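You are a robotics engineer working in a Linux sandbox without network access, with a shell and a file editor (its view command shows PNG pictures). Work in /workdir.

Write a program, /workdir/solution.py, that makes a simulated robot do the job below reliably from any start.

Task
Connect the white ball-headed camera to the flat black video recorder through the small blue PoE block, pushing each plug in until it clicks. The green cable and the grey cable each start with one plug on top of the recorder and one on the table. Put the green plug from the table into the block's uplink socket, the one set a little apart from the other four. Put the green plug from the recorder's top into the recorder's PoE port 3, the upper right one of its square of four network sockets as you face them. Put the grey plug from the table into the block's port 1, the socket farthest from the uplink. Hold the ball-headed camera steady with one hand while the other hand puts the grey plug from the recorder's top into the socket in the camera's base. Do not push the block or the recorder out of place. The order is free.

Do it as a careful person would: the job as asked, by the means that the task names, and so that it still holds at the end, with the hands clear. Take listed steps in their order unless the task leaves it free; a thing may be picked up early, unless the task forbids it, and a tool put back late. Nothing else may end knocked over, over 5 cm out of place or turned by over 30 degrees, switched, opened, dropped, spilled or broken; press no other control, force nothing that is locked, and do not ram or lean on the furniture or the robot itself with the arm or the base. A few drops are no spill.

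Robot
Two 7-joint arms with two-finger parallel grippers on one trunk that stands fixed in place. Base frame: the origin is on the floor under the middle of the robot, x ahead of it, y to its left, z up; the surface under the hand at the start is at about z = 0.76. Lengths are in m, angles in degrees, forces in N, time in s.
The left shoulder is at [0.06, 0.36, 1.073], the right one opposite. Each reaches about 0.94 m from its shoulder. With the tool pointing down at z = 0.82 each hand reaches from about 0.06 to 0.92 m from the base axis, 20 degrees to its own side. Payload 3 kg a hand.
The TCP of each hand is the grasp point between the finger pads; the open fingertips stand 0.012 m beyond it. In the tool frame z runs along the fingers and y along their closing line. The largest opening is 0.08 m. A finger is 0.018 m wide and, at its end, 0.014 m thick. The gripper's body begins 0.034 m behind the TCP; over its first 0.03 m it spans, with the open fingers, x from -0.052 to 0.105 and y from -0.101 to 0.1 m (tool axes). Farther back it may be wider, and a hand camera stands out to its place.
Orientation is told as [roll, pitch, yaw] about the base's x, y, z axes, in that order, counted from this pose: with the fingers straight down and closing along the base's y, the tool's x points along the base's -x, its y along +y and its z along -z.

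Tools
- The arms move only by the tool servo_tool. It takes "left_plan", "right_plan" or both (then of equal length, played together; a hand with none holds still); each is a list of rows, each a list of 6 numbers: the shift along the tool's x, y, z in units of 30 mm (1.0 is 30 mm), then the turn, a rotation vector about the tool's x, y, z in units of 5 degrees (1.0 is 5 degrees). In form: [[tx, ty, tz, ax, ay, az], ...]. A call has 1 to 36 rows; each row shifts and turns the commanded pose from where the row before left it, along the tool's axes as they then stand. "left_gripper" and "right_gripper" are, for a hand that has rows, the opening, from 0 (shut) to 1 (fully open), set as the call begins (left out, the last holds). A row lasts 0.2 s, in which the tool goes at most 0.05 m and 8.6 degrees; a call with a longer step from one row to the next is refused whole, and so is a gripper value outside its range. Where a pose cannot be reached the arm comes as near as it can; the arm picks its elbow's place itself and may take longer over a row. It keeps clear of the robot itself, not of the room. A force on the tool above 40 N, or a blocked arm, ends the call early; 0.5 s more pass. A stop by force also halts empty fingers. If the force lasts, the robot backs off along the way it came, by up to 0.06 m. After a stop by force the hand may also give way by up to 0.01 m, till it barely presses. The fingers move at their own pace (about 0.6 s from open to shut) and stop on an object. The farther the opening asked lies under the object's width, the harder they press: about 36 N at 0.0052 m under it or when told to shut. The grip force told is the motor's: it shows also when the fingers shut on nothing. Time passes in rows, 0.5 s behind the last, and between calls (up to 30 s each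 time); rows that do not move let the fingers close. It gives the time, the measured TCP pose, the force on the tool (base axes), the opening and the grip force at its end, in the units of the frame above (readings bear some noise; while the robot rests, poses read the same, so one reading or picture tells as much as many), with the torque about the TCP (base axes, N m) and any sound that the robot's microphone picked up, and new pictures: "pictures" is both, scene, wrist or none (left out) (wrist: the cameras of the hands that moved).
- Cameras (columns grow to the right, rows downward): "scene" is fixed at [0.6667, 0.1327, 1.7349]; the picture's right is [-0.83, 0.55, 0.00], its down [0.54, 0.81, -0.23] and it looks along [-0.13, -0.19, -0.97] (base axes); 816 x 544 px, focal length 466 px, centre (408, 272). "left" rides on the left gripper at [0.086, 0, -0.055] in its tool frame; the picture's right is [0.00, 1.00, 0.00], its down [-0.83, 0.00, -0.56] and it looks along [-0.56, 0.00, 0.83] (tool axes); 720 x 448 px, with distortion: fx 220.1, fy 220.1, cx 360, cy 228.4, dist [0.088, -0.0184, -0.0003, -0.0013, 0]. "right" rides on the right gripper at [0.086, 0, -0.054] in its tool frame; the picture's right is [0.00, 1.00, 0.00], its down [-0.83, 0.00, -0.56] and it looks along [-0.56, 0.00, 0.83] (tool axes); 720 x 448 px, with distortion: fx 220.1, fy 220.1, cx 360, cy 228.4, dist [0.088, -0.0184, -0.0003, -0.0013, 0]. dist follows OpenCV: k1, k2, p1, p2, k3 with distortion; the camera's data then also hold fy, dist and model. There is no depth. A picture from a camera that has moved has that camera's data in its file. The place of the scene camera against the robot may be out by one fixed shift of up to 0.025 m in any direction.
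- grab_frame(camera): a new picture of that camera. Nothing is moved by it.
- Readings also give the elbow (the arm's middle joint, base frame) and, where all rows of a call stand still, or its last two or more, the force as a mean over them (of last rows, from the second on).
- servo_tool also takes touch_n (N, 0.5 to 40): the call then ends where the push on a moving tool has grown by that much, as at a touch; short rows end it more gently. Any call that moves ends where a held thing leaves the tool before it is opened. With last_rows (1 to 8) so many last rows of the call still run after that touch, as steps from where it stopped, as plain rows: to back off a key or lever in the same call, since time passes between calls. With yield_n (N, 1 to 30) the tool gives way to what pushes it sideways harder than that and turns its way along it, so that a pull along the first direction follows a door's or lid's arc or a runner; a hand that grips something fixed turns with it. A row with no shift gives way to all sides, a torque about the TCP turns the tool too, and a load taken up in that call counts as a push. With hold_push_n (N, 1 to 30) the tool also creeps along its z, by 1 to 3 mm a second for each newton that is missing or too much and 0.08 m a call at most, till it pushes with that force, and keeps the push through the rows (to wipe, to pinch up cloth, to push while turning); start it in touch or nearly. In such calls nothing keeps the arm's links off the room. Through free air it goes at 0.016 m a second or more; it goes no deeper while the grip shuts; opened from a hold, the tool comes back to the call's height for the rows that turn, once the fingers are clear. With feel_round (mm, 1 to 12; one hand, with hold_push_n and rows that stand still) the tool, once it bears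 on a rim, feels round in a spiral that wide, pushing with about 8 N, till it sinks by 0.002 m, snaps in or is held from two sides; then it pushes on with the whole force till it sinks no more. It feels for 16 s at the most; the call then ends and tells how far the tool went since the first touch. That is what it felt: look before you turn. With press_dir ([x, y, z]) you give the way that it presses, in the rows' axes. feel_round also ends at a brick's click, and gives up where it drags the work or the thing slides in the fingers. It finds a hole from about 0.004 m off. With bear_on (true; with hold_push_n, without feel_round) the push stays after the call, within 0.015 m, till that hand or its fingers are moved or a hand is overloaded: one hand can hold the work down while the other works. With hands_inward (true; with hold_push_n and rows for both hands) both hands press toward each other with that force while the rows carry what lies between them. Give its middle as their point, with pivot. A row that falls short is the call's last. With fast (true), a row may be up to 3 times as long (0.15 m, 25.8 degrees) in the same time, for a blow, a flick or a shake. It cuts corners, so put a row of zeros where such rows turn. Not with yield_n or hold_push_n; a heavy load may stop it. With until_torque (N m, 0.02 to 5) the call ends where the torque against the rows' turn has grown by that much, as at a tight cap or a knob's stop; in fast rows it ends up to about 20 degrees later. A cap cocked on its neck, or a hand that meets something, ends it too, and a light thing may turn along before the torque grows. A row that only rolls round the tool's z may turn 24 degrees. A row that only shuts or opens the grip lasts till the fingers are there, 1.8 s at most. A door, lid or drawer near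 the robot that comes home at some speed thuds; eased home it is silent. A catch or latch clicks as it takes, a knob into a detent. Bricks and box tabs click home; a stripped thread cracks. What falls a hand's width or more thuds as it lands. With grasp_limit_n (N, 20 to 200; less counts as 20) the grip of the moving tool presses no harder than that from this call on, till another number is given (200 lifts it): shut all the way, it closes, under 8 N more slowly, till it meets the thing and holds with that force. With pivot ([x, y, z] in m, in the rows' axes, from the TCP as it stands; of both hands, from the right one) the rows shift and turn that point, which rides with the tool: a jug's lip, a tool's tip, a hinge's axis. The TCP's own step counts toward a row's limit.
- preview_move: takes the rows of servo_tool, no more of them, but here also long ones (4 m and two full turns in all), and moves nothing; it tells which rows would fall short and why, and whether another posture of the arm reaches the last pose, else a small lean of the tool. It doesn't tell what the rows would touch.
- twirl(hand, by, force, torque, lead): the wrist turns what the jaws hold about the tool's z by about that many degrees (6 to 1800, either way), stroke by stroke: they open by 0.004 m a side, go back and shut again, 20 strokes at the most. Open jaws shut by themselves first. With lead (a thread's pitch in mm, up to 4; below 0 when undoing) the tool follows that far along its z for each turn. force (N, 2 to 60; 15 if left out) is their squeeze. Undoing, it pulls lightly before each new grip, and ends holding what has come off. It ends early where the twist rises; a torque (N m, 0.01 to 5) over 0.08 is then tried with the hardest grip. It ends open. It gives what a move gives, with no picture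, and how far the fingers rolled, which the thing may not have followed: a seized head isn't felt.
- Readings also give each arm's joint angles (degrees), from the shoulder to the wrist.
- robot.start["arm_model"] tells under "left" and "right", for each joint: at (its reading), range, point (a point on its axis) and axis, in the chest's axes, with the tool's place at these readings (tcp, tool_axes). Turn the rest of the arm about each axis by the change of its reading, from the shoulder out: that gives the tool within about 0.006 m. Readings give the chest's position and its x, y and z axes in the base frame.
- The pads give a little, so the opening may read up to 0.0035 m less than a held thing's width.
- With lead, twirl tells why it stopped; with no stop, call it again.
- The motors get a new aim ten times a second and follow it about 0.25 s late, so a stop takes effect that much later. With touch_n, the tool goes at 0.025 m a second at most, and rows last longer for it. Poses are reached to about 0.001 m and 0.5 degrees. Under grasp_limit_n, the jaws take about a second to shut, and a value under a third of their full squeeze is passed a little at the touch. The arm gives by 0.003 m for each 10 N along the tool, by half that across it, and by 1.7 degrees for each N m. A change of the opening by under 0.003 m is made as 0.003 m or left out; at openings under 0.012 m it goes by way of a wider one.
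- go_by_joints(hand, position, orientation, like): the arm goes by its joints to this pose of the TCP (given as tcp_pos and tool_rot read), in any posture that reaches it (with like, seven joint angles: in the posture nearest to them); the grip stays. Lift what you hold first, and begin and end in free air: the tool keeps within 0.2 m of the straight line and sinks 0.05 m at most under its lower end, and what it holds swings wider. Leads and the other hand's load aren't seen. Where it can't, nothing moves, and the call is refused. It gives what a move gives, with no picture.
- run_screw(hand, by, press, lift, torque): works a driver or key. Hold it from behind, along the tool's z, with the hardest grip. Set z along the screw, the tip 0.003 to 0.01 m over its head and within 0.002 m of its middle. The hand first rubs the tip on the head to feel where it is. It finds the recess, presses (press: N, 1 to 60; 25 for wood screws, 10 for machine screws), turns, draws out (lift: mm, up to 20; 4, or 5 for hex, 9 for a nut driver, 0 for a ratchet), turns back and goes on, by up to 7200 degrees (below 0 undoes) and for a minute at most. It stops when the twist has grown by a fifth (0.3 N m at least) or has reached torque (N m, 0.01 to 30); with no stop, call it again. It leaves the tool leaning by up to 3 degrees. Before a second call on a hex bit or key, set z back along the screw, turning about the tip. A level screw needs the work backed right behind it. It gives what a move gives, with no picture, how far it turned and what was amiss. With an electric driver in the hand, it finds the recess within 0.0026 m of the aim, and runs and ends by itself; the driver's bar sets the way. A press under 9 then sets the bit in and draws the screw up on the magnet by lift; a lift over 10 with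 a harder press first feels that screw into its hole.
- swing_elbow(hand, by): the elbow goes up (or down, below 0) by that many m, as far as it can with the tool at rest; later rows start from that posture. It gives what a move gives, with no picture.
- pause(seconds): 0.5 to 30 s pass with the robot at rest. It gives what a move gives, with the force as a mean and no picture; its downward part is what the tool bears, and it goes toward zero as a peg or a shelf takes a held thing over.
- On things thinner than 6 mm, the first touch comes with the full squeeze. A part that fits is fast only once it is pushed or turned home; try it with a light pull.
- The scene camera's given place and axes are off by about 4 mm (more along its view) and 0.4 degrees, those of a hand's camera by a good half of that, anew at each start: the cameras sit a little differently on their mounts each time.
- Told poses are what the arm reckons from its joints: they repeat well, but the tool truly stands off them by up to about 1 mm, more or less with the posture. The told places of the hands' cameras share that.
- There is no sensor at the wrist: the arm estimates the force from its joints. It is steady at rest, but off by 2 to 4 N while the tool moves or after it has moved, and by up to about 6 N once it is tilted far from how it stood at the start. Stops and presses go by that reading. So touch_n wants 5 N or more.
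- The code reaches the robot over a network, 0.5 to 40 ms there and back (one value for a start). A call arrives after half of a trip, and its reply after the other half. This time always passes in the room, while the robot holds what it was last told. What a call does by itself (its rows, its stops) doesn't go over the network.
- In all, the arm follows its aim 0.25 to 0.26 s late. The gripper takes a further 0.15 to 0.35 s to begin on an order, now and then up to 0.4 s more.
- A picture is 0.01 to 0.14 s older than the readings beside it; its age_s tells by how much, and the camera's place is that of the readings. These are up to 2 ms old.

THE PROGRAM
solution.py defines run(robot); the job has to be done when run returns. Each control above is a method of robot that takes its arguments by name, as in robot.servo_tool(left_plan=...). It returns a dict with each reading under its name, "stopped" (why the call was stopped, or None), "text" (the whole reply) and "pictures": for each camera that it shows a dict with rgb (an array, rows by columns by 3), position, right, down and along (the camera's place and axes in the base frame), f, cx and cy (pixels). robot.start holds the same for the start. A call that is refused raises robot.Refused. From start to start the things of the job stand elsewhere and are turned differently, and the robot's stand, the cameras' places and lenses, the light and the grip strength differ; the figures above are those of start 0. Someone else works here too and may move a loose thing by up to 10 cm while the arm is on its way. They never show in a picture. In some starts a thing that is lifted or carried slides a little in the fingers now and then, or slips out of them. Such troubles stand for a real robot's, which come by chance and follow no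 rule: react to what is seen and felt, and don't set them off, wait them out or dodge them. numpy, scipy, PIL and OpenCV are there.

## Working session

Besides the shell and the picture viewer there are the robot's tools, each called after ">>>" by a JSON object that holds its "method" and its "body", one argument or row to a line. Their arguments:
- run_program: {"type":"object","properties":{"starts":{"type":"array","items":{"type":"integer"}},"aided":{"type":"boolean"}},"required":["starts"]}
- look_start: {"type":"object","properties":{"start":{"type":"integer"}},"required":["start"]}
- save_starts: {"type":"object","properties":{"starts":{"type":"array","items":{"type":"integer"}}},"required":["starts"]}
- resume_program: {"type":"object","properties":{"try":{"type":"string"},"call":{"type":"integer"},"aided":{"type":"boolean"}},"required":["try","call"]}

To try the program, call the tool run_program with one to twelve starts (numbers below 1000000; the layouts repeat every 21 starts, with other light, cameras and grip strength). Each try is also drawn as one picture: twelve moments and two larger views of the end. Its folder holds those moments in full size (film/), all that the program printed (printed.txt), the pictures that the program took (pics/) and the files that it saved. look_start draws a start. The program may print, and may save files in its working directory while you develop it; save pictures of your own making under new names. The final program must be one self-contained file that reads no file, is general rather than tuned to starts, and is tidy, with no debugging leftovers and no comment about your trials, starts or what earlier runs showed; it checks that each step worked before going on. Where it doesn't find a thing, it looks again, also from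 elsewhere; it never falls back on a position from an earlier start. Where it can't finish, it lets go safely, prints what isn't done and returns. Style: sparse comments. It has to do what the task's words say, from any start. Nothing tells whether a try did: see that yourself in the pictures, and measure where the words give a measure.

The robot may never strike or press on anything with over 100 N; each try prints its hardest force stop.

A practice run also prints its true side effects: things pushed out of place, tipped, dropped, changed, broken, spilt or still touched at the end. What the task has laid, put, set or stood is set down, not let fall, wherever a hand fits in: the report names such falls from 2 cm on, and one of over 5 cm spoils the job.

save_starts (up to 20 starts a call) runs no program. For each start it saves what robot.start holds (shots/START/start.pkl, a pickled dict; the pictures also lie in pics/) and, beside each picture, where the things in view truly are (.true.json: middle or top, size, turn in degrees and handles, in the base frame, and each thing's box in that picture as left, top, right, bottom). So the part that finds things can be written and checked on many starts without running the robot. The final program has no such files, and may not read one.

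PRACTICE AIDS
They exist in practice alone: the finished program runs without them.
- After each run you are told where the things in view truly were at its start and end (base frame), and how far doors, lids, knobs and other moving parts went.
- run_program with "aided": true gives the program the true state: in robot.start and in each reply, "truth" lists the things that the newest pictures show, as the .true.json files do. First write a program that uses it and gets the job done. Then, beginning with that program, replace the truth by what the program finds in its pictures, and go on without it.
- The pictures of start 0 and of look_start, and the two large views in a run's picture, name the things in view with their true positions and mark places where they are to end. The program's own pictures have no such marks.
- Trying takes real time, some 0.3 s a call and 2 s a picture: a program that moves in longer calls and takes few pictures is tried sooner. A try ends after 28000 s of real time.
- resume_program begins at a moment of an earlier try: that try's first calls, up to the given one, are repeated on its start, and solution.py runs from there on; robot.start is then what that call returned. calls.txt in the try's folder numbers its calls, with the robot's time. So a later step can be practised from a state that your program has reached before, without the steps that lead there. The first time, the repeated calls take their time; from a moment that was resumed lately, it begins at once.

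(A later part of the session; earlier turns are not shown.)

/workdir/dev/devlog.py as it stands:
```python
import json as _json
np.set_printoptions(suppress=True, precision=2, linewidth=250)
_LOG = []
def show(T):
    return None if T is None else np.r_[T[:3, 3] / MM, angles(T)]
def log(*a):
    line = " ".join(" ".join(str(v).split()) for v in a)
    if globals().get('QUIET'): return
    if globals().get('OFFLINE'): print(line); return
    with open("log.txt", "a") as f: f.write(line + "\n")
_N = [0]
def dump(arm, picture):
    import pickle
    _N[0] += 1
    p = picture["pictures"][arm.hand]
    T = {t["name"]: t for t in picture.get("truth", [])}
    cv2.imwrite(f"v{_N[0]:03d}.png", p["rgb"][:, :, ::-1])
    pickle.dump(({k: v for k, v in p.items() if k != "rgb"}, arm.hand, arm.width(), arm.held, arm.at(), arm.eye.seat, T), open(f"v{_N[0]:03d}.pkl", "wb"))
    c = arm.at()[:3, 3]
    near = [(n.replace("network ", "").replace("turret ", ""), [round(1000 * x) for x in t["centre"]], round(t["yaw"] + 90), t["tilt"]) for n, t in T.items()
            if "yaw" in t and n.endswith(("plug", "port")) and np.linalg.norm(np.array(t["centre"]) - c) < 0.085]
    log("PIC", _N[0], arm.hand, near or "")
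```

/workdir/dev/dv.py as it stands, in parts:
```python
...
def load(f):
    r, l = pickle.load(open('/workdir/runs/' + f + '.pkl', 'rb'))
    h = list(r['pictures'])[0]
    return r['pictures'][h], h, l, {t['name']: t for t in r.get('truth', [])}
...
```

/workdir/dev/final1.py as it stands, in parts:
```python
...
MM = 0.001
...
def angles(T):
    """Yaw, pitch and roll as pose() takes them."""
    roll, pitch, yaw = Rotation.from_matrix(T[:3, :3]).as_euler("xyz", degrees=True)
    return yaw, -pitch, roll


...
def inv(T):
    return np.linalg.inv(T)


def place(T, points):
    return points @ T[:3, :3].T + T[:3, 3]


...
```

```bash
cd /workdir && cat dev/p1_geom.py dev/p4_models.py
```

```text
"""Wires a turret camera to a video recorder through a PoE block.

Things are found in the hand cameras' pictures by fitting edge models of their shapes. A pose is a
4x4 matrix; a thing's x axis is the way a plug goes in, its z axis is up. Models are in millimetres.
"""
import contextlib
import itertools

import cv2
import numpy as np
from scipy.spatial.transform import Rotation

MM = 0.001
EX, EY, EZ = np.eye(3)
DOWN = np.diag([-1.0, 1.0, -1.0])
HANDS = ("left", "right")


# ---------------------------------------------------------------- poses

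def pose(p=(0, 0, 0), yaw=0.0, pitch=0.0, roll=0.0):
    """Pitch raises the x axis."""
    T = np.eye(4)
    T[:3, :3] = Rotation.from_euler("xyz", [roll, -pitch, yaw], degrees=True).as_matrix()
    T[:3, 3] = p
    return T


def tool(p=(0, 0, 0), yaw=0.0, lean=0.0, roll=0.0):
    """Fingers down, leaning forward by lean."""
    T = pose(p, yaw, lean, roll)
    T[:3, :3] = T[:3, :3] @ DOWN
    return T


def shifted(T, x=0.0, y=0.0, z=0.0):
    return T @ pose((x, y, z))


def raised(T, z):
    return pose((0, 0, z)) @ T


def at_least(T, z):
    return raised(T, max(z - T[2, 3], 0.0))


def angles(T):
    """Yaw, pitch and roll as pose() takes them."""
    roll, pitch, yaw = Rotation.from_matrix(T[:3, :3]).as_euler("xyz", degrees=True)
    return yaw, -pitch, roll


def heading(T):
    return np.degrees(np.arctan2(T[1, 0], T[0, 0]))


def wrap(angle):
    return (angle + 180.0) % 360.0 - 180.0


def inv(T):
    return np.linalg.inv(T)


def place(T, points):
    return points @ T[:3, :3].T + T[:3, 3]


def apart(A, B):
    return float(np.linalg.norm(A[:3, 3] - B[:3, 3]))


def turn_between(A, B):
    return float(np.degrees(Rotation.from_matrix(A[:3, :3].T @ B[:3, :3]).magnitude()))


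def nudges(q, pivot=(0, 0, 0)):
    """Poses from rows of (x, y, z in mm, roll, pitch, yaw in degrees), turning about pivot (mm)."""
    q = np.atleast_2d(q)
    T = np.tile(np.eye(4), (len(q), 1, 1))
    T[:, :3, :3] = Rotation.from_euler("xyz", q[:, 3:] * [1, -1, 1], degrees=True).as_matrix()
    T[:, :3, 3] = (q[:, :3] + pivot - T[:, :3, :3] @ pivot) * MM
    return T


# ---------------------------------------------------------------- the things

TABLE = 0.76
RECORDER_HEIGHT = 0.047
PLUG_HEIGHT = 0.005


def outline(x0, x1, y0, y1, z, pieces):
    return (edge((x0, y0 + 3, z), (x0, y1 - 3, z), EX + EZ, pieces)
            + edge((x1, y0 + 3, z), (x1, y1 - 3, z), -EX, pieces)
            + edge((x0 + 3, y0, z), (x1 - 3, y0, z), EY, pieces)
            + edge((x0 + 3, y1, z), (x1 - 3, y1, z), -EY, pieces))


def ring(centre, radius, axis, lift=0.0, pieces=28):
    axis = axis / np.linalg.norm(axis)
    u = np.cross(axis, EY + 0.01 * EX)
    u /= np.linalg.norm(u)
    turn = np.linspace(0, 2 * np.pi, pieces + 1)[:, None]
    out = np.cos(turn) * u + np.sin(turn) * np.cross(axis, u)
    points = np.array(centre) + radius * out
    return [(points[i], points[i + 1], lift * axis - (out[i] + out[i + 1]) / 2) for i in range(pieces)]


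def hole(half, top, bottom):
    return (mirrored(edge((0, half, bottom + 0.8), (0, half, 1.5), EY))
            + edge((0, -2.5, top), (0, 2.5, top), EZ) + edge((0, -5, bottom), (0, 5, bottom), -EZ, 2))


def rim(half, top, bottom):
    return (mirrored(edge((0, half, -5), (0, half, 5), -EY, 2))
            + edge((0, -6.5, top), (0, 6.5, top), -EZ, 2) + edge((0, -6.5, bottom), (0, 6.5, bottom), EZ, 2))


def set_at(edges, where, up=1):
    flip = np.array([1, 1, up])
    return [(a * flip + where, b * flip + where, bright * flip) for a, b, bright in edges]


class TurretShape(Solid):
    BASE, BASE_TOP, BALL, BALL_HEIGHT, MOUTH, HOUSING = 48.5, 22.8, 36.5, 51.5, -62.8, 14.1
    margin, depth = 1.2, 110.0

    def __init__(self):
        x, y, z = self.MOUTH, self.HOUSING, self.BASE_TOP
        super().__init__(ring((0, 0, z), self.BASE, EZ, -1) + ring((0, 0, 0), self.BASE, EZ, 1) + mirrored(
            edge((x, y, z), (-47, y, z), -EY - EZ, 2) + edge((x, y, 0), (-47, y, 0), EZ - EY, 2)
            + edge((x, y, 1), (x, y, z - 1), EX - EY, 3)
            + edge((x, 0, z), (x, y - 1, z), EX - EZ, 2) + edge((x, 0, 0), (x, y - 1, 0), EX + EZ, 2)))
        self.size = 48

    def holds(self, x, y, z):
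        base = (np.hypot(x, y) < self.BASE) | (x > self.MOUTH) & (x < 0) & (abs(y) < self.HOUSING)
        ball = x ** 2 + y ** 2 + (z - self.BALL_HEIGHT) ** 2 < self.BALL ** 2
        lens = (x + 18) ** 2 + y ** 2 + (z - self.BALL_HEIGHT - 6) ** 2 < 27 ** 2
        return base & (z > 0) & (z < self.BASE_TOP) | ball | lens


class TurretBody(TurretShape):
    """The outline of base and ball, and the rim of the dark lens barrel."""
    CENTRE, AXIS = TurretShape.BALL_HEIGHT * EZ, np.array([-0.955, 0, 0.297])

    def creases(self, eye):
        way = eye - self.CENTRE
        near = self.BALL ** 2 / (way @ way)
        ball = ring(self.CENTRE + near * way, self.BALL * np.sqrt(1 - near), way, 0, 20)
        return np.concatenate([self.edges / MM, ball])

    def seen(self, T, view):
        way = place(inv(T), view.camera[:3, 3]) / MM - self.CENTRE
        way /= np.linalg.norm(way)
        lip, root = (np.array(ring(self.CENTRE + d * self.AXIS, 21.3, self.AXIS, 0, 16)) * [[1], [1], [-1]]
                     for d in (36, 29.6))
        lip = lip[(lip[:, 2] @ way < 0) & (self.AXIS @ way > 0.2)]
        root = root[(root[:, 2] @ way > 0) & ((root[:, 0] - self.CENTRE) @ way > 0.25 * self.BALL)]
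        return np.concatenate([super().seen(T, view), lip * MM, root * MM])


class TurretFront(TurretShape):
    """The base's outline together with the socket."""

    def __init__(self):
        super().__init__()
        x, y, z = self.MOUTH, self.HOUSING, self.BASE_TOP
        self.marks = np.array(set_at(HOLE, TURRET_SOCKET) * 2 + edge((x, 1 - y, z), (x, y - 1, z), EZ, 4)) * MM

    def seen(self, T, view):
        return np.concatenate([super().seen(T, view), self.marks])


class PlugFront(Solid):
    """The nose, the latch, the boot's front edge and its label's rim, as they show between the fingers."""

    def __init__(self):
        def top(x, y):
            return x, y, self.latch(x)
        super().__init__(mirrored(
            edge((10, 5.8, 2.7), (22, 5.8, 2.7), -EY - EZ) + edge((22.5, 3.7, 2.7), (22.5, 5.4, 2.7), -EX - EZ)
            + edge(top(22.5, 0), top(22.5, 2.7), -EX - EZ) * 2 + edge(top(13, 3.05), top(22, 3.05), -EY - EZ)
            + edge((22.5, 3.05, 3), top(22.5, 3.05), -EX - EY)
            + edge(top(4.5, 0), top(4.5, 1.4), EX - EZ) * 2 + edge(top(12.5, 2), top(12.5, 3), EX - EZ)
            + edge((12.5, 3.05, 4), top(12.5, 3.05), EX - EY) + edge((4.5, 1.6, 6), top(4.5, 1.6), EX - EY)))
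        self.label = np.array(edge((-6.5, -3.4, 4.95), (-6.5, 3.4, 4.95), EX + EZ, 2)
                              + edge((-8.5, -3.4, 4.7), (-8.5, 3.4, 4.7), -EX - EZ, 2)) * MM
        self.boot = np.array(edge((1, -5.5, 4.65), (1, 5.5, 4.65), EX + EZ, 2)) * MM
        self.size = 10

    def seen(self, T, view):
        x, _, z = place(inv(T), view.camera[:3, 3])
        mirrors = z < -0.29 * x
        return np.concatenate([super().seen(T, view), self.label] + ([] if mirrors else [self.boot]))

    @staticmethod
    def latch(x):
        return 4.3 + 0.16 * (22.5 - x)

    def holds(self, x, y, z):
        y = abs(y)
        latch = (z < self.latch(x)) & ((x > 12.5) & (y < 3.05) | (x > 4.5) & (y < 1.6))
        return (x > -11) & (x < 22.5) & (z > -5) & ((x < 2) & (y < 6.7) & (z < 5) | (y < 5.8) & (z < 2.7) | latch)


class RibbedPlug(PlugFront):
    """With the grooves behind the boot, which tell a slide from a turn."""
    grooves = np.array([e for x in (-13.3, -15.65, -17.95, -20.1, -22.7) for side in (-1, 1) for e in edge(
        (x + 0.55 * side, -2, 6.55 + 0.16 * x), (x + 0.55 * side, 2, 6.55 + 0.16 * x), side * EX)]) * MM

    def seen(self, T, view):
        return np.concatenate([super().seen(T, view), self.grooves])


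HOLE = hole(6.2, 5.55, -4.8)
MOUTH = Model(mirrored(edge((0, 6.2, -1), (0, 6.2, 2), EY) + edge((0, 0, 5.55), (0, 2.5, 5.55), EZ)
                       + edge((0, 3.9, 2.8), (0, 5.7, 2.8), EZ) + edge((0, 3.3, 3.2), (0, 3.3, 5.1), EY)))
NOSE = 22.5
PLUG = Model(mirrored(
    edge((6, 5.8, 2.7), (21, 5.8, 2.7), -EY, 3) + edge((-9, 6.75, 3.5), (1, 6.75, 3.5), -EY, 2)
    + edge((-12, 5.5, 1), (-22, 3.9, 0), -EY, 2) + edge((-24, 2.75, 0), (-30, 2.75, 0), -EY)
    + edge((NOSE, 3.7, 2.7), (NOSE, 5.4, 2.7), -EX - EZ) + edge((NOSE, 0, 4.3), (NOSE, 2.6, 4.3), -EX - EZ)))
PLUG_FRONT, RIBBED_PLUG = PlugFront(), RibbedPlug()
PLUG_BOXES = (((-30, -6.5, -5), (4, 6.5, 5.5)), ((0, -6.3, -4), (NOSE, 6.3, 3.3)),
              ((4, -3.6, 0), (NOSE, 3.6, 5)), ((4, -2.2, 0), (6, 2.2, 7.8)))

UPLINK, BLOCK_PORT_1 = (-40, -43, 14.4), (-40, 47, 14.4)
BLOCK_TOP = outline(-40, 39, -63, 63, 30, 8)
BLOCK_FACE = Model(edge((-40, -60, 30), (-40, 60, 30), EZ, 8) + [
    e for y in (-43, -13, 7, 27, 47) for e in set_at(rim(8.15, 6.85, -6.85) + HOLE, (-40, y, 14.4))])

RECORDER_PORT_3 = (-143, 129, 31.2)
RECORDER_TOP = outline(-142.5, 142.5, -187.5, 187.5, 47, 20)
RECORDER_FACE = Model(set_at(
    [e for y in (0, 17) for z, up in ((0, 1), (-13.8, -1)) for e in set_at(HOLE, (0, y, z), up)]
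    + edge((0, 25.2, -19), (0, 25.2, 5), -EY, 3) + edge((0, -8.2, -19), (0, -8.2, 5), EY, 3)
    + edge((0, -7, -20.4), (0, 24, -20.4), EZ, 3) + edge((0, -7, 6.6), (0, 24, 6.6), -EZ, 3)
    + edge((0, -70, 15), (0, 55, 15), EZ, 8) + edge((0, -70, -27.7), (0, 55, -27.7), EZ, 8)
    + edge((0, 55, -23), (0, 55, 10), -EY, 3), RECORDER_PORT_3))

TURRET_SOCKET = (TurretShape.MOUTH, 0, 10.5)
```

```bash
cd /workdir && cat dev/t_pe.py; cat dev/build.py; cat dev/rs.py; ls dev | head -100; ls runs | wc -l; du -sh runs; nproc
```

```text
import glob,re,ast,sys,numpy as np
rows=[]
for d in sorted(glob.glob('/workdir/runs/0*')):
    if int(d.split('/')[-1][:3])<int(sys.argv[1]): continue
    try: L=open(d+'/log.txt').read().splitlines()
    except: continue
    slant=None
    for i,l in enumerate(L):
        w=l.split()
        if w[0]=='connect': who=(w[2],w[-3],w[-1]); st=0; first=None
        if w[0]=='STRAIGHTEN': st+=1
        if w[0]=='grip':
            slant=float(w[2]); first=slant if first is None else first
        if w[0]=='PUSH' and w[1]=='4' and slant is not None:
            j=i-1
            while not L[j].startswith('PIC'): j-=1
            try: T=ast.literal_eval(L[j].split(None,3)[3])
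            except: continue
            c=[t for t in T if t[0].endswith('plug') and who[0] in t[0] and t[0].startswith('first' if who[1] in('3','camera') else 'second')]
            if not c: continue
            k=i; ok=None
            while k<len(L) and not L[k].startswith(('track','connect','find')):
                if L[k].startswith('PUSH') and L[k].split()[-1]!='0': ok='click'
                if L[k].startswith('EASE'): ok='ease'+L[k].split()[-1]; break
                k+=1
            rows.append((d.split('/')[-1],who,round(slant-first,1),slant,st,c[0][3]-90,round(c[0][3]-90-max(slant,0),1),ok))
e=np.array([r[6] for r in rows]); print(len(e),np.percentile(e,[0,2,10,50,90,98,100]))
for r in rows:
    if abs(r[6])>=2.5 or r[3]>-2 or str(r[7]).startswith('ease'): print(*r)
import glob, sys
parts = [open(f).read() for f in sorted(glob.glob('/workdir/dev/p[0-9]_*.py'))]
if 'final' in sys.argv:
    text = ''.join(l for l in ''.join(parts).splitlines(True) if not l.rstrip().endswith('#DEV'))
else:
    extra = [open('/workdir/dev/' + a).read() for a in sys.argv[1:]]
    text = parts[0] + open('/workdir/dev/devlog.py').read() + ''.join(parts[1:]) + '\n\n'.join([''] + extra)
compile(text, 'solution.py', 'exec')
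open('/workdir/solution.py', 'w').write(text)
print(len(text.splitlines()), 'lines')
import sys,glob,re
for d in sorted(sum([glob.glob(f'/workdir/runs/{a}*') for a in sys.argv[1:]],[])):
    s=int(d.split('start')[1]); out=[]; t=0; push=None
    try: L=open(d+'/log.txt').read().splitlines()
    except FileNotFoundError: continue
    for l in L+['end']:
        w=l.split()
        if w[0]=='go': t=w[2]
        if w[0]=='PUSH':
            push=(w[1],w[w.index('shoved')+1],w[-1])
            if w[-1]!='0': out.append(f'ok@{w[1]}'+(f'/sh{push[1]}' if float(push[1])>0 else '')); push=None
        elif push and w[0] in('track','connect','TROUBLE','end','find'):
            out.append(f'miss@{push[0]}'); push=None
        if w[0] in('EASE','PULL'): out.append(w[0].lower()+':'+'/'.join(w[1:]))
        if w[0]=='connect': out.append('| '+{'uplink':'U','1':'P1','3':'P3','camera':'T'}[w[-3]]+' '+w[-2][0]+w[-1])
        if w[0]=='TROUBLE': out.append(f'!!({t}s '+' '.join(w[1:])+')')
        if w[0]=='STRAIGHTEN': out.append('str:'+w[1])
        if 'SHORT' in w: out.append(f'short({t})')
    print(d.split('/')[-1],f'L{s%21}',t,' '.join(out))
bak
base.py
build.py
devlog.py
dv.py
e1.py
e2.py
e3.py
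e4.py
e5.py
ed.py
final1.py
p1_geom.py
p2_edges.py
p3_hand.py
p4_models.py
p5_find.py
p6_arm.py
p7_task.py
rs.py
summ.py
t_a.py
t_b.py
t_block.py
t_c.py
t_col.py
t_col2.py
t_d.py
t_e.py
t_e2.py
t_eye.py
t_eye2.py
t_find.py
t_find2.py
t_fing.py
t_first.py
t_h2.py
t_h3.py
t_hand.py
t_held.py
t_lb.py
t_miss.py
t_pe.py
t_plug.py
t_probe.py
t_q.py
t_s.py
t_sl.py
t_slide.py
t_surv.py
t_top.py
t_tr.py
t_tur.py
t_w.py
tile.py
tile2.py
vis0.py
x1.py
x10.py
x2.py
x3.py
x4.py
x5.py
x6.py
x7.py
x8.py
x9.py
167
7.4G	runs
2
```

```bash
cd /workdir && cat dev/p2_edges.py dev/p3_hand.py
```

```text
# ---------------------------------------------------------------- pictures and edge fitting

class View:
    """A picture with the pose of its camera (axes: right, down, along)."""

    def __init__(self, picture, camera=None):
        self.camera = self.told_camera(picture) if camera is None else camera
        self.rgb = np.asarray(picture["rgb"], np.float32)
        self.focal = np.array([picture["f"], picture.get("fy", picture["f"])])
        self.centre = np.array([picture["cx"], picture["cy"]])
        self.dist = np.asarray(picture.get("dist", np.zeros(5)), float)
        self.grey = cv2.GaussianBlur(self.rgb @ np.float32([0.3, 0.55, 0.15]), (0, 0), 0.6)
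        self.free = np.ones(self.grey.shape, np.float32)
        self.slopes = {}

    @staticmethod
    def told_camera(picture):
        u, _, v = np.linalg.svd(np.array([picture[k] for k in ("right", "down", "along")], float).T)
        camera = pose(picture["position"])
        camera[:3, :3] = u @ v
        return camera

    def project(self, points):
        q = (points - self.camera[:3, 3]) @ self.camera[:3, :3]
        depth = np.maximum(q[..., 2], 1e-3)
        x, y = q[..., 0] / depth, q[..., 1] / depth
        r = np.minimum(x * x + y * y, 4.0)
        k1, k2, p1, p2 = self.dist[:4]
        gain = 1 + r * (k1 + r * k2)
        u = x * gain + 2 * p1 * x * y + p2 * (r + 2 * x * x)
        v = y * gain + 2 * p2 * x * y + p1 * (r + 2 * y * y)
        return np.clip(np.stack([u, v], -1) * self.focal + self.centre, -5000, 5000)

    def cover(self, points):
        """Marks what lies behind the hull of these points as not seen."""
        hull = cv2.convexHull(np.round(self.project(points)).astype(np.int32))
        cv2.fillConvexPoly(self.free, hull, 0.0)

    def slope(self, blur):
        """The brightness gradient, squashed to a length below one."""
        if blur not in self.slopes:
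            image = cv2.GaussianBlur(np.sqrt(self.grey + 10), (0, 0), blur)
            g = np.dstack([cv2.Sobel(image, -1, 1, 0), cv2.Sobel(image, -1, 0, 1)]) / 8
            self.slopes[blur] = g / (np.linalg.norm(g, axis=2, keepdims=True) + 0.25 / (0.5 + blur))
        return self.slopes[blur]


def sample(image, uv, how=cv2.INTER_LINEAR):
    flat = uv.reshape(-1, 2).astype(np.float32)
    padded = np.zeros(((len(flat) // 1024 + 1) * 1024, 2), np.float32)
    padded[:len(flat)] = flat
    values = cv2.remap(image, padded.reshape(-1, 1024, 2), None, how)
    return values.reshape(len(padded), -1)[:len(flat)].reshape(uv.shape[:-1] + image.shape[2:])


def edge(a, b, bright, pieces=1):
    """Rows of (start, end, way to the brighter side) along a straight edge."""
    ends = np.linspace(np.array(a, float), np.array(b, float), pieces + 1)
    return [(p, q, np.array(bright, float)) for p, q in zip(ends, ends[1:])]


def mirrored(edges):
    return edges + [tuple(v * [1, -1, 1] for v in e) for e in edges]


def corners(low, high):
    return np.array(list(itertools.product(*zip(low, high))), float) * MM


class Model:
    """Edges that are taken to be in sight."""

    def __init__(self, edges):
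        self.edges = np.array(edges) * MM
        self.size = len(edges)

    def seen(self, T, view):
        return self.edges


class Solid(Model):
    """A bright thing of which the outline counts: the creases that a line of sight passes by."""
    margin, depth = 0.3, 40.0

    def holds(self, x, y, z):
        raise NotImplementedError

    def creases(self, eye):
        return self.edges / MM

    def seen(self, T, view):
        eye = place(inv(T), view.camera[:3, 3]) / MM
        edges = self.creases(eye)
        beside = edges[:, :2].mean(1) - self.margin * edges[:, 2]
        rays = (eye - beside) / np.linalg.norm(eye - beside, axis=1, keepdims=True)
        points = beside[:, None] + np.linspace(-self.depth, self.depth, 160)[:, None] * rays[:, None]
        return edges[~self.holds(*np.moveaxis(points, -1, 0)).any(1)] * MM


def in_picture(edges, T, view):
    """Middles, half spans and bright-side normals, in pixels, of edges at one pose or many."""
    R, p = T[..., :3, :3], T[..., None, :3, 3]
    middle = edges[:, :2].mean(1)
    a, b, c = (view.project(v @ np.swapaxes(R, -1, -2) + p) for v in (edges[:, 0], edges[:, 1], middle + edges[:, 2]))
    middle, half = (a + b) / 2, (b - a) / 2
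    normal = half[..., ::-1] * [1, -1] / (np.linalg.norm(half, axis=-1, keepdims=True) + 1e-9)
    return middle, half, normal * np.sign(((c - middle) * normal).sum(-1, keepdims=True))


def agreement(model, poses, views, blur=0.5):
    """For each pose, how well the pictures bear out the model's edges, from -1 to 1."""
    total, count = np.zeros(len(poses)), np.zeros(len(poses))
    for view in views:
        edges = model.seen(poses[len(poses) // 2], view)
        for i in range(0, len(poses), 4000):
            middle, half, normal = in_picture(edges, poses[i:i + 4000], view)
            for along in (-0.5, 0.5):
                uv = middle + along * half
                free = sample(view.free, uv)
                total[i:i + 4000] += (free * (sample(view.slope(blur), uv) * normal).sum(-1)).sum(-1)
                count[i:i + 4000] += free.sum(-1)
    return total / np.maximum(count, model.size * len(views))


def search(model, T, views, blur=0.5, pivot=(0, 0, 0), **spans):
    """The best pose on a grid around T; spans are x=(reach, step) and so on, in mm and degrees."""
    axes = []
    for name in ("x", "y", "z", "roll", "pitch", "yaw"):
        reach, step = spans.get(name, (0, 1))
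        axes.append(np.arange(-round(reach / step), round(reach / step) + 1) * step)
    poses = T @ nudges(np.stack(np.meshgrid(*axes, indexing="ij"), -1).reshape(-1, 6), pivot)
    scores = agreement(model, poses, views, blur)
    return poses[scores.argmax()], scores.max()


def find_edges(edges, T, view, reach):
    """Where each edge truly lies in the picture, with its normal and a weight."""
    middle, half, normal = in_picture(edges, T, view)
    steps = np.arange(-reach - 0.75, reach + 0.76, 0.25)
    uv = (middle[:, None, None] + np.linspace(-0.85, 0.85, 7)[:, None, None] * half[:, None, None]
          + steps[:, None] * normal[:, None, None])
    profile = sample(view.grey, uv, cv2.INTER_CUBIC).mean(1)
    slope, steps = profile[:, 4:] - profile[:, :-4], steps[2:-2]
    inner = slope[:, 1:-1]
    peaks = np.where((inner >= slope[:, :-2]) & (inner >= slope[:, 2:]), inner, 0)
    peaks = peaks * np.exp(-0.5 * (steps[1:-1] / reach) ** 2)
    k, rows = peaks.argmax(1) + 1, np.arange(len(edges))
    before, top, after = slope[rows, k - 1], slope[rows, k], slope[rows, k + 1]
    offset = steps[k] + 0.125 * np.clip((after - before) / np.maximum(2 * top - before - after, 1e-6), -1, 1)
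    contrast = np.maximum(peaks.max(1), 0) / np.sqrt(np.maximum(profile[rows, k + 2], 0) + 20)
    length = 2 * np.linalg.norm(half, axis=1)
    free = sample(view.free, uv[:, ::3, len(steps) // 2 + 2]).min(1) > 0.99
    weight = contrast ** 2 / (contrast ** 2 + 0.5) * np.minimum(length / 6, 1) * free
    return middle + offset[:, None] * normal, normal, weight, free


def fit(model, T, views, slack, pivot=(0, 0, 0), reaches=(2.5, 1.5, 1.25)):
    """Refines a pose. slack: how far it may be off T along each axis (mm, degrees).

    Gives the pose and the share of the visible edges that were found in place."""
    slack = np.maximum(np.array(slack, float), 1e-4)
    q = np.zeros(6)
    probes = np.vstack([np.zeros(6), 0.01 * np.eye(6)])
    for reach in reaches:
        now = T @ nudges(q, pivot)[0]
        sets = [(view, model.seen(now, view)) for view in views]
        found = [find_edges(edges, now, view, reach) for view, edges in sets]
        target, normal, weight, free = (np.concatenate(part) for part in zip(*found))
        for _ in range(4):
            poses = T @ nudges(q + probes, pivot)
            middle = np.concatenate([in_picture(edges, poses, view)[0] for view, edges in sets], 1)
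            miss = ((middle - target) * normal).sum(-1)
            J = (miss[1:] - miss[0]).T / 0.01
            w = weight / (1 + (miss[0] / (0.3 * reach)) ** 2) / 0.25 ** 2
            q = q - np.linalg.solve(J.T @ (w[:, None] * J) + np.diag(slack ** -2), J.T @ (w * miss[0]) + q / slack ** 2)
    good = (np.abs(miss[0]) < 0.8) & (weight > 0.15)
    return T @ nudges(q, pivot)[0], good.sum() / max(free.sum(), model.size / 2)


# ---------------------------------------------------------------- the hand cameras

def finger_model(width):
    h = width / MM / 2
    return Model(mirrored(
        edge((8.7, h + 9.73, -3), (8.7, h + 9.73, 9), EY, 3)
        + edge((8.7, h + 14.76, -3), (8.7, h + 14.76, 9), -EY, 2)
        + edge((8.7, h + 9.5, 10.45), (8.7, h + 13, 10.45), -EZ)
        + edge((-7, h + 8.5, -5.17), (7, h + 8.5, -5.17), EY - EZ, 3)
        + edge((9.5, h + 15.44, -5.5), (9.5, h + 24.91, -19.5), -EY, 3)
        + edge((10, h + 25.96, -22), (10, h + 25.96, -28), -EY)))


class Eye:
    """A hand camera, its seat on the hand measured from the open fingers in its own picture."""

    def __init__(self, picture, hand_pose, width):
        view, model = View(picture), finger_model(width)
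        fits = []
        for depth in range(-12, 13, 6):
            guess = pose(depth * MM * view.camera[:3, 2]) @ hand_pose
            guess, _ = search(model, guess, [view], 1.2, x=(7, 1.4), y=(7, 0.7), z=(7, 0.7))
            T, share = fit(model, guess, [view], (2.5, 2.5, 2.5, 0.3, 0.3, 0.3))
            fits.append((share + agreement(model, T[None], [view], 0.8)[0] - 5 * apart(T, hand_pose), T))
        _, seen = max(fits, key=lambda found: found[0])
        self.seat = inv(seen) @ view.camera

    def view(self, picture, hand, width):
        view = View(picture, hand @ self.seat)
        view.hand = hand
        h = width / MM / 2
        for side in (1, -1):
            tip = corners((-9.5, h - 0.4, -7), (9.5, h + 16, 12.5)) * [1, side, 1]
            arm = corners((-11, h + 8, -7), (11, h + 17, -5)) * [1, side, 1]
            root = corners((-13, h + 5, -36), (13, h + 28, -19)) * [1, side, 1]
            view.cover(place(hand, tip))
            view.cover(place(hand, np.vstack([arm, root])))
        view.cover(place(hand, corners((-50, -100, -36), (14, 100, -34))))
        white = [(9.5, side * (h + y), z) for side in (1, -1) for y, z in ((12, 0), (12, 4), (16, -12), (18, -15))]
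        view.white = sample(view.rgb, view.project(place(hand, np.array(white) * MM))).mean(0) + 1
        return view
```

```bash
cd /workdir && cat dev/devlog.py dev/dv.py; cat dev/t_h3.py; cat dev/t_slide.py; ls runs | tr '\n' ' '
```

```text
import json as _json
np.set_printoptions(suppress=True, precision=2, linewidth=250)
_LOG = []
def show(T):
    return None if T is None else np.r_[T[:3, 3] / MM, angles(T)]
def log(*a):
    line = " ".join(" ".join(str(v).split()) for v in a)
    if globals().get('QUIET'): return
    if globals().get('OFFLINE'): print(line); return
    with open("log.txt", "a") as f: f.write(line + "\n")
_N = [0]
def dump(arm, picture):
    import pickle
    _N[0] += 1
    p = picture["pictures"][arm.hand]
    T = {t["name"]: t for t in picture.get("truth", [])}
    cv2.imwrite(f"v{_N[0]:03d}.png", p["rgb"][:, :, ::-1])
    pickle.dump(({k: v for k, v in p.items() if k != "rgb"}, arm.hand, arm.width(), arm.held, arm.at(), arm.eye.seat, T), open(f"v{_N[0]:03d}.pkl", "wb"))
    c = arm.at()[:3, 3]
    near = [(n.replace("network ", "").replace("turret ", ""), [round(1000 * x) for x in t["centre"]], round(t["yaw"] + 90), t["tilt"]) for n, t in T.items()
            if "yaw" in t and n.endswith(("plug", "port")) and np.linalg.norm(np.array(t["centre"]) - c) < 0.085]
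    log("PIC", _N[0], arm.hand, near or "")


import pickle, json, glob, sys, time
import re
for _f in sorted(glob.glob('/workdir/dev/p[0-9]_*.py')): exec(compile(open(_f).read(), _f, 'exec'))
def toolpose(l, h):
    T = np.eye(4); T[:3, 3] = l[h + '_tcp_pos']; T[:3, :3] = Rotation.from_euler('xyz', l[h + '_tool_rot'], degrees=True).as_matrix() @ DOWN
    return T
def load(f):
    r, l = pickle.load(open('/workdir/runs/' + f + '.pkl', 'rb'))
    h = list(r['pictures'])[0]
    return r['pictures'][h], h, l, {t['name']: t for t in r.get('truth', [])}
def start(s):
    d = pickle.load(open(f'/workdir/shots/{s}/start.pkl', 'rb'))
    T = {}
    for c in ['scene', 'left', 'right']:
        for t in json.load(open(f'/workdir/shots/{s}/pics/000_{c}.true.json'))['things']: T[t['name']] = t
    return d, T
def tpose(t): return pose(t['centre'], t['yaw'] + 90)
def draw(view, items, centre, w, h, s, g=0.8):
    x, y = int(centre[0] - w / 2), int(centre[1] - h / 2)
    M = np.array([[s, 0, -s * x], [0, s, -s * y]], float)
    im = cv2.warpAffine((255 * (view.rgb[:, :, ::-1] / 255.) ** g).astype(np.uint8), M, (int(w * s), int(h * s)), flags=cv2.INTER_CUBIC)
    for model, T, col in items:
        m, hf, n = in_picture(model.seen(T, view), T, view)
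        for a, b in zip(m - hf, m + hf):
            cv2.line(im, tuple(np.round((a - [x, y]) * s * 16).astype(int)), tuple(np.round((b - [x, y]) * s * 16).astype(int)), col, 1, cv2.LINE_AA, 4)
    return np.ascontiguousarray(im[::-1, ::-1])
def sheet(ims, nc, name='a'):
    ims = list(ims)
    while len(ims) % nc: ims.append(0 * ims[0])
    cv2.imwrite(f'/workdir/view/{name}.png', np.vstack([np.hstack(ims[i:i + nc]) for i in range(0, len(ims), nc)]))
def rect(v, T, w, h, res=1e-4, g=0.7, grid=0.005):
    U, V = np.meshgrid((np.arange(round(w / res)) * res - w / 2), (h / 2 - np.arange(round(h / res)) * res))
    uv = v.project(place(T, np.dstack([U, V, 0 * U])))
    im = np.clip(sample(v.rgb, uv, cv2.INTER_CUBIC)[:, :, ::-1], 0, 255)
    im = (255 * (im / 255.) ** g).astype(np.uint8)
    if grid:
        for k in range(-40, 41):
            for j in range(-40, 41):
                cv2.circle(im, (int(round((k * grid + w / 2) / res)), int(round((h / 2 - j * grid) / res))), 1 if k and j else 2, (0, 0, 255) if k and j else (0, 255, 255), -1)
    return im
np.set_printoptions(suppress=True, precision=2, linewidth=200)
_eyes = {}
def eye(s, h):
    if (s, h) not in _eyes:
        d, _ = start(s); _eyes[s, h] = Eye(d['pictures'][h], toolpose(d, h), d[h + '_width'])
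    return _eyes[s, h]
def cv(f):
    """calibrated view, last reading, truth"""
    p, h, l, t = load(f)
    s = int(re.search(r'start(\d+)', f).group(1))
    d, _ = start(s); told = inv(toolpose(d, h)) @ View.told_camera(d['pictures'][h])
    return eye(s, h).view(p, View.told_camera(p) @ inv(told), l[h + '_width']), l, t
FACE=np.eye(4); FACE[:3,:3]=np.array([[0,0,-1],[-1,0,0],[0,1,0]],float)
def bundle(make, par, free, sets, slack, its=4, reach=1.5, quiet=False):
    """sets: list of [T, views]; tunes the named parameters."""
    from scipy.optimize import least_squares
    Ts = [s[0] for s in sets]
    for it in range(its):
        m = make(par); obs = []; Q = []
        for i, (T, views) in enumerate(sets):
            F, sc = fit(m, Ts[i], views, slack); Ts[i] = F
            D = inv(T) @ F; Q.append(np.r_[D[:3, 3] / MM, angles(D), sc])
            for v in views:
                e = m.seen(F, v); idx = [int(np.argmin(np.abs(m.edges - k).sum((1, 2)))) for k in e]
                tg, n, wt, fr = find_edges(e, F, v, reach)
                obs.append((i, idx, tg, n, wt, v))
        q0 = np.array(Q)[:, [0, 1, 2, 5, 4, 3]]; sl = np.maximum(np.array(slack, float), 1e-3)
        def f(x, full=False):
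            p = dict(par); p.update(zip(free, x[:len(free)])); mm = make(p); out = []
            q = x[len(free):].reshape(-1, 6); P = [sets[i][0] @ nudges(q[i])[0] for i in range(len(sets))]
            R = np.full((len(obs), len(mm.edges)), np.nan); W = R.copy()
            for j, (i, idx, tg, n, wt, v) in enumerate(obs):
                r = ((in_picture(mm.edges[idx], P[i], v)[0] - tg) * n).sum(1); out.append(r * np.sqrt(wt) / .25)
                R[j, idx] = np.where(wt > .1, r, np.nan); W[j, idx] = wt
            if full: return R, W
            return np.concatenate(out + [(q / sl).ravel(), (x[:len(free)] - [par[k] for k in free]) / 3])
        r = least_squares(f, np.r_[[par[k] for k in free], q0.ravel()], loss='cauchy', f_scale=1.5, max_nfev=8)
        par = dict(par); par.update({k: round(float(x), 2) for k, x in zip(free, r.x)})
        print({k: par[k] for k in free})
    R, W = f(r.x, True)
    import warnings; warnings.simplefilter('ignore')
    if not quiet: print(np.array(Q)); print('med', np.nanmedian(R, 0), '\nmad', np.nanmedian(np.abs(R), 0), '\nw', np.nanmean(W, 0))
    return par, Ts
OFFLINE = True
exec(open('/workdir/dev/devlog.py').read())
def rv(run, n):
    """view n of a dev run: view, held, truth"""
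    d = sorted(glob.glob(f'/workdir/runs/{run}*'))[0]
    p, hand, w, held, told, seat, T = pickle.load(open(f'{d}/v{n:03d}.pkl', 'rb'))
    p['rgb'] = cv2.imread(f'{d}/v{n:03d}.png')[:, :, ::-1]
    e = Eye.__new__(Eye); e.seat = seat
    return e.view(p, View.told_camera(p) @ inv(told) if run < '012' else told, w), held, T
def rvd(d,n):
    p, hand, w, held, told, seat, T = pickle.load(open(f'{d}/v{n:03d}.pkl', 'rb')); p['rgb'] = cv2.imread(f'{d}/v{n:03d}.png')[:, :, ::-1]
    e = Eye.__new__(Eye); e.seat = seat; return e.view(p,told,w),held,T
import pickle,numpy as np
np.set_printoptions(precision=2,suppress=True,linewidth=200)
R=pickle.load(open('/tmp/h2.pkl','rb'))
slid=np.array([abs(r[2]-r[4])>3 for r in R]); print(len(R),slid.sum())
def ev(key,show=False):
    E=[]
    for r in R:
        o=r[6]; k=key(o).argmax(); ok=o[k,4]>0.7
        e=(o[k,8] if ok else r[4])-r[2]; E.append((abs(e)>3,ok))
        if show and abs(e)>3: print('   ',r[0],r[1],'true',r[2],r[3],'before',round(r[4],1),round(r[5],1),'elev',r[7],'est',o[k,[8,9,4,5]],'alt',o[np.abs(o[:,8]-r[2]).argmin(),[8,9,4,5]])
    E=np.array(E); return 'bad slid',int((E[slid,0]&E[slid,1]).sum()),'unseen',int((E[slid,0]&~E[slid,1]).sum()),'bad still',int(E[~slid,0].sum()),'ok',E[:,1].mean().round(3)
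if __name__=='__main__':
  for a,b in ((.003,.012),(.002,.008),(.001,.006),(.001,.003),(0,0)):
    print(a,b,'search',ev(lambda o:o[:,0]-a*o[:,1]-b*o[:,2]),'\n    fit',ev(lambda o:o[:,5]-a*o[:,6]-b*o[:,7]),'\n    both',ev(lambda o:o[:,5]+0.15*o[:,4]-a*o[:,6]-b*o[:,7]))
import sys,glob,re,ast
for d in sorted(sum([glob.glob(f'/workdir/runs/{a}*') for a in sys.argv[1:]],[])):
    s=int(d.split('start')[1])
    try: L=open(d+'/log.txt').read().splitlines()
    except FileNotFoundError: continue
    out=[]; cur=None; lean={}; gf={}
    for i,l in enumerate(L):
        w=l.split()
        if w[0]=='connect':
            name={'uplink':'second green','1':'second grey','3':'first green','camera':'first grey'}[w[-3]]
            cur=[{'uplink':'U','1':'P1','3':'P3','camera':'T'}[w[-3]]+w[-2][0]+w[-1]]; hand=w[-2]; out.append(cur)
        if w[0]=='go':
            v=re.search(r'\[([^\]]*)\]',l).group(1).split(); lean[w[1]]=float(v[4])
            m=re.search(r'F \[[^\]]*\] (\S+) (\S+)',l); gf[w[1]]=(float(m.group(1)),float(m.group(2)))
        if w[0]=='PIC' and cur is not None and i+1<len(L) and L[i+1].startswith('held') and len(cur)<5:
            m=re.search(r"\('%s plug', \[[^\]]*\], (-?\d+), (-?\d+)\)"%name,l)
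            if len(cur)==1: cur.append(f'{gf[hand][1]:.0f}N')
            cur.append(round(int(m.group(2))-90-lean[hand]+float(re.search(r'\d+$',cur[0]).group(0))) if m else None)
    print(d.split('/')[-1],f'L{s%21}',' | '.join(' '.join(map(str,c)) for c in out))
003_start14 004_start14 005_start4 006_start14 007_start0 007_start1 007_start17 007_start4 007_start8 007_start9 008_start0 008_start14 008_start17 009_start14 010_start14 011_start14 012_start0 012_start14 012_start17 012_start8 013_start0 013_start14 013_start17 013_start9 014_start0 014_start14 014_start17 014_start4 014_start8 014_start9 015_start4 016_start21 016_start22 016_start23 016_start24 016_start25 016_start26 016_start27 016_start28 016_start29 016_start31 017_start33 017_start34 017_start37 017_start43 017_start44 017_start46 017_start49 017_start50 018_start3 018_start5 018_start6 019_start1 019_start10 019_start14 019_start2 019_start4 019_start8 020_start1 020_start10 020_start12 020_start15 020_start8 020_start9 021_start1 021_start10 021_start12 021_start15 021_start9 022_start33 022_start42 022_start53 022_start55 022_start58 022_start60 022_start62 022_start67 022_start70 022_start71 023_start1 023_start12 023_start14 023_start15 023_start42 024_start12 024_start16 024_start3 024_start42 024_start9 025_start42 026_start11 026_start12 026_start16 026_start7 027_start72 027_start73 027_start74 027_start75 027_start76 027_start77 027_start78 027_start79 027_start84 027_start85 027_start86 027_start88 028_start109 028_start75 028_start88 028_start89 028_start92 028_start96 029_start110 029_start111 029_start112 029_start113 029_start114 029_start115 029_start116 029_start117 029_start118 029_start119 029_start126 029_start127 031_start113 032_start113 033_start113 034_start113 034_start117 034_start120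 034_start121 034_start126 034_start127 035_start113 035_start120 036_start120 036_start127 037_start113 037_start126 037_start127 037_start130 038_start113 038_start129 038_start131 039_start127 039_start138 040_start139 040_start140 040_start141 040_start142 040_start143 040_start144 040_start145 040_start146 040_start148 040_start151 041_start210 041_start211 041_start212 041_start213 041_start214 041_start215 041_start216 041_start217 041_start218 041_start219 042_start211 
```

```bash
cd /workdir && python3 -c "
import pickle
d=pickle.load(open('runs/042_start211/v051.pkl','rb'))
print(type(d), d.keys() if isinstance(d,dict) else len(d))
for k,v in d.items():
    if k!='picture': print(k, str(v)[:1500])
"
```

```text
<class 'tuple'> 7Traceback (most recent call last):
  File "<string>", line 5, in <module>
    for k,v in d.items():
               ^^^^^^^
AttributeError: 'tuple' object has no attribute 'items'
```

```bash
cd /workdir && cat > dev/t_xz.py <<'EOF'
# true vs. estimated plug pose in the hand at the last look before each push
import glob,re,sys,pickle
exec(open('/workdir/dev/dv.py').read())
rows=[]
for d in sorted(glob.glob('/workdir/runs/0*')):
    if int(d.split('/')[-1][:3])<int(sys.argv[1]): continue
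    try: L=open(d+'/log.txt').read().splitlines()
    except: continue
    for i,l in enumerate(L):
        w=l.split()
        if w[0]=='connect':
            name={'uplink':'second green','1':'second grey','3':'first green','camera':'first grey'}[w[-3]]; st=0; who=w[-3]
        if w[0]=='STRAIGHTEN': st+=1
        if w[0]=='PUSH' and w[1]=='4':
            j=i-1
            while not L[j].startswith('PIC'): j-=1
            n=int(L[j].split()[1])
            p, hand, wd, held, told, seat, T = pickle.load(open(f'{d}/v{n:03d}.pkl','rb'))
            t=[t for k,t in T.items() if k.startswith(name) and k.endswith('plug')]
            if not t or held is None: continue
            t=t[0]; e=place(inv(told@held),np.array(t['centre']))/MM
            k=i; ok='miss'
            while k<len(L) and not L[k].startswith(('track','connect','find')):
                if L[k].startswith('PUSH') and L[k].split()[-1]!='0': ok='click@'+L[k].split()[1]
                if L[k].startswith('EASE'): ok='ease'+L[k].split()[-1]; break
                k+=1
            rows.append((d.split('/')[-1],n,who,st,e,t['tilt']-90,round(angles(told@held)[1],1),ok))
print(t)
E=np.array([r[4] for r in rows]); print(len(E)); print(np.percentile(E,[0,2,10,50,90,98,100],axis=0))
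m=np.median(E,0)
for r in rows:
    if r[3] or np.abs(r[4]-m).max()>1.5: print(*r[:4],r[4]-m,*r[5:])
EOF
python3 dev/t_xz.py 26
```

```text
{'name': 'first grey network plug', 'centre': [0.688, -0.045, 0.771], 'size': [0.013, 0.01, 0.045], 'yaw': 75.0, 'tilt': 90, 'foot_top_z': [0.766, 0.776]}
278
[[-5.52 -1.35 -4.78]
 [-3.39 -0.94 -4.2 ]
 [-0.89 -0.52 -0.67]
 [ 0.1   0.12  0.09]
 [ 0.94  0.72  0.69]
 [ 1.71  1.14  1.31]
 [ 2.22  1.44  2.61]]
026_start11 51 camera 0 [ 1.51  0.14 -0.25] -1 -0.3 ease1
027_start78 43 camera 0 [-1.52 -0.08 -0.29] -1 -0.0 click@15
027_start79 47 camera 0 [ 0.84  0.68 -1.58] 0 0.2 click@14
027_start86 27 3 0 [ 1.61 -0.14 -1.74] 4 3.9 click@14
028_start89 35 camera 0 [-2.05  0.22 -1.06] 0 -0.0 miss
029_start112 35 camera 0 [ 1.66 -1.3   0.33] 0 -0.1 click@14
029_start115 8 uplink 0 [1.52 1.27 0.64] 0 0.1 click@14
029_start117 33 camera 0 [ 1.52 -0.7  -0.45] 0 0.1 click@14
034_start126 51 camera 0 [-5.61  0.13  2.52] -1 0.2 ease0
035_start113 11 uplink 1 [ 0.19 -0.28  0.5 ] 0 0.1 miss
035_start113 16 uplink 1 [-0.12 -0.55 -0.1 ] 0 -0.1 click@15
035_start113 27 1 0 [ 0.87 -0.16 -2.02] 10 6.0 ease0
035_start113 44 3 1 [-1.    0.04  0.25] 0 0.1 click@14
035_start120 11 uplink 1 [ 0.65  1.21 -0.02] 2 1.9 click@14
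035_start120 25 1 1 [-0.1   0.64  0.31] 0 -0.3 click@14
035_start120 37 3 1 [-0.78  0.17  0.57] 1 1.6 miss
035_start120 40 3 1 [-0.91 -0.01  1.12] 1 1.2 miss
035_start120 43 3 1 [-0.98  0.31  1.01] 1 1.7 click@14
035_start120 57 camera 2 [-0.43  0.31  0.31] -1 -0.1 click@15
036_start120 11 uplink 1 [-0.3   1.32  0.9 ] 0 -0.1 click@14
036_start120 24 1 1 [0.19 1.03 0.64] 0 -0.1 click@14
036_start120 36 3 1 [-0.88  0.05  0.31] 0 0.3 click@14
036_start120 47 camera 1 [-0.13 -0.2  -0.42] 0 -0.1 click@14
036_start127 11 uplink 1 [-0.78 -0.72 -0.01] -1 -0.0 miss
036_start127 15 uplink 1 [-0.88 -0.47 -0.71] -1 -0.0 click@14
036_start127 28 1 1 [-0.69 -0.12 -0.31] -1 -0.1 click@14
036_start127 40 3 1 [-0.5   0.72 -0.23] 0 -0.0 miss
036_start127 75 3 1 [-0.22  1.19  1.31] 0 0.2 click@14
037_start113 11 uplink 1 [ 0.14  0.06 -0.13] 0 -0.0 click@15
037_start113 22 1 0 [ 0.81  0.22 -1.68] 10 5.2 ease0
037_start113 40 3 1 [-2.67  0.04  0.95] -1 -0.3 click@15
037_start113 48 camera 0 [ 2.12 -0.35  0.45] 0 -0.1 click@14
037_start126 11 uplink 1 [-0.2  -0.31  0.26] 0 0.0 click@14
037_start126 25 1 1 [0.55 0.49 0.31] 0 -0.2 click@14
037_start126 37 3 1 [-1.4  -0.75  0.84] -1 0.0 click@14
037_start126 48 camera 1 [1.81 0.06 0.01] 0 0.2 click@15
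037_start127 11 uplink 1 [-0.79  0.08 -0.34] -1 -0.0 click@14
037_start127 21 1 0 [ 0.38 -0.74 -1.55] 9 5.9 ease1
037_start127 35 3 1 [-0.45  0.63  0.12] 0 -0.0 click@14
037_start127 47 camera 1 [ 0.47 -0.58  1.22] 0 0.3 click@15
037_start130 11 uplink 1 [ 0.46 -0.45  0.52] 6 6.2 ease1
037_start130 29 3 1 [-1.14  0.15 -0.1 ] 0 0.3 click@15
037_start130 40 camera 1 [-0.23  0.4  -0.52] -1 -0.3 click@14
038_start113 8 uplink 0 [ 0.56 -0.21 -4.27] 10 0.3 ease0
038_start113 20 1 0 [ 0.65 -0.   -4.36] 9 0.0 ease1
038_start113 39 camera 0 [ 1.84 -0.58 -0.33] -1 -0.0 miss
038_start113 42 camera 0 [ 2.1  -0.22 -0.02] 0 0.1 click@14
038_start129 8 uplink 0 [-0.52 -0.64 -4.3 ] 9 -0.1 ease1
038_start129 20 1 0 [-0.02 -0.55 -4.41] 10 -0.1 ease0
038_start131 8 uplink 0 [ 0.1   0.58 -4.67] 9 -0.1 ease1
038_start131 20 1 0 [-0.23 -0.4  -3.64] 9 0.0 ease1
039_start127 8 uplink 0 [-0.25 -0.5  -4.87] 9 0.1 ease1
039_start127 20 1 0 [-0.35 -0.13 -4.43] 9 0.2 ease1
039_start138 11 uplink 1 [-2.11  0.59 -3.7 ] 8 -0.3 ease1
039_start138 23 1 0 [ 0.38  0.38 -3.58] 8 -0.0 ease1
039_start138 44 camera 1 [-3.18 -0.36  1.01] -1 -0.0 ease0
039_start138 47 camera 1 [-2.98 -0.22  0.17] -1 0.2 ease0
040_start140 29 camera 0 [ 1.61  0.03 -0.45] 0 -0.2 click@14
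040_start143 31 3 1 [0.47 0.4  0.08] 0 -0.1 click@14
042_start211 51 camera 1 [-3.85  0.32  0.97] 0 0.1 miss
042_start211 57 camera 2 [-4.82 -0.18  1.69] -1 -0.2 miss
042_start211 60 camera 2 [-4.01  0.57  0.81] -1 -0.1 miss
042_start211 63 camera 2 [-4.3   0.47  1.16] -1 -0.5 miss
042_start211 66 camera 2 [-4.85 -0.07  1.71] -1 -0.5 miss
```

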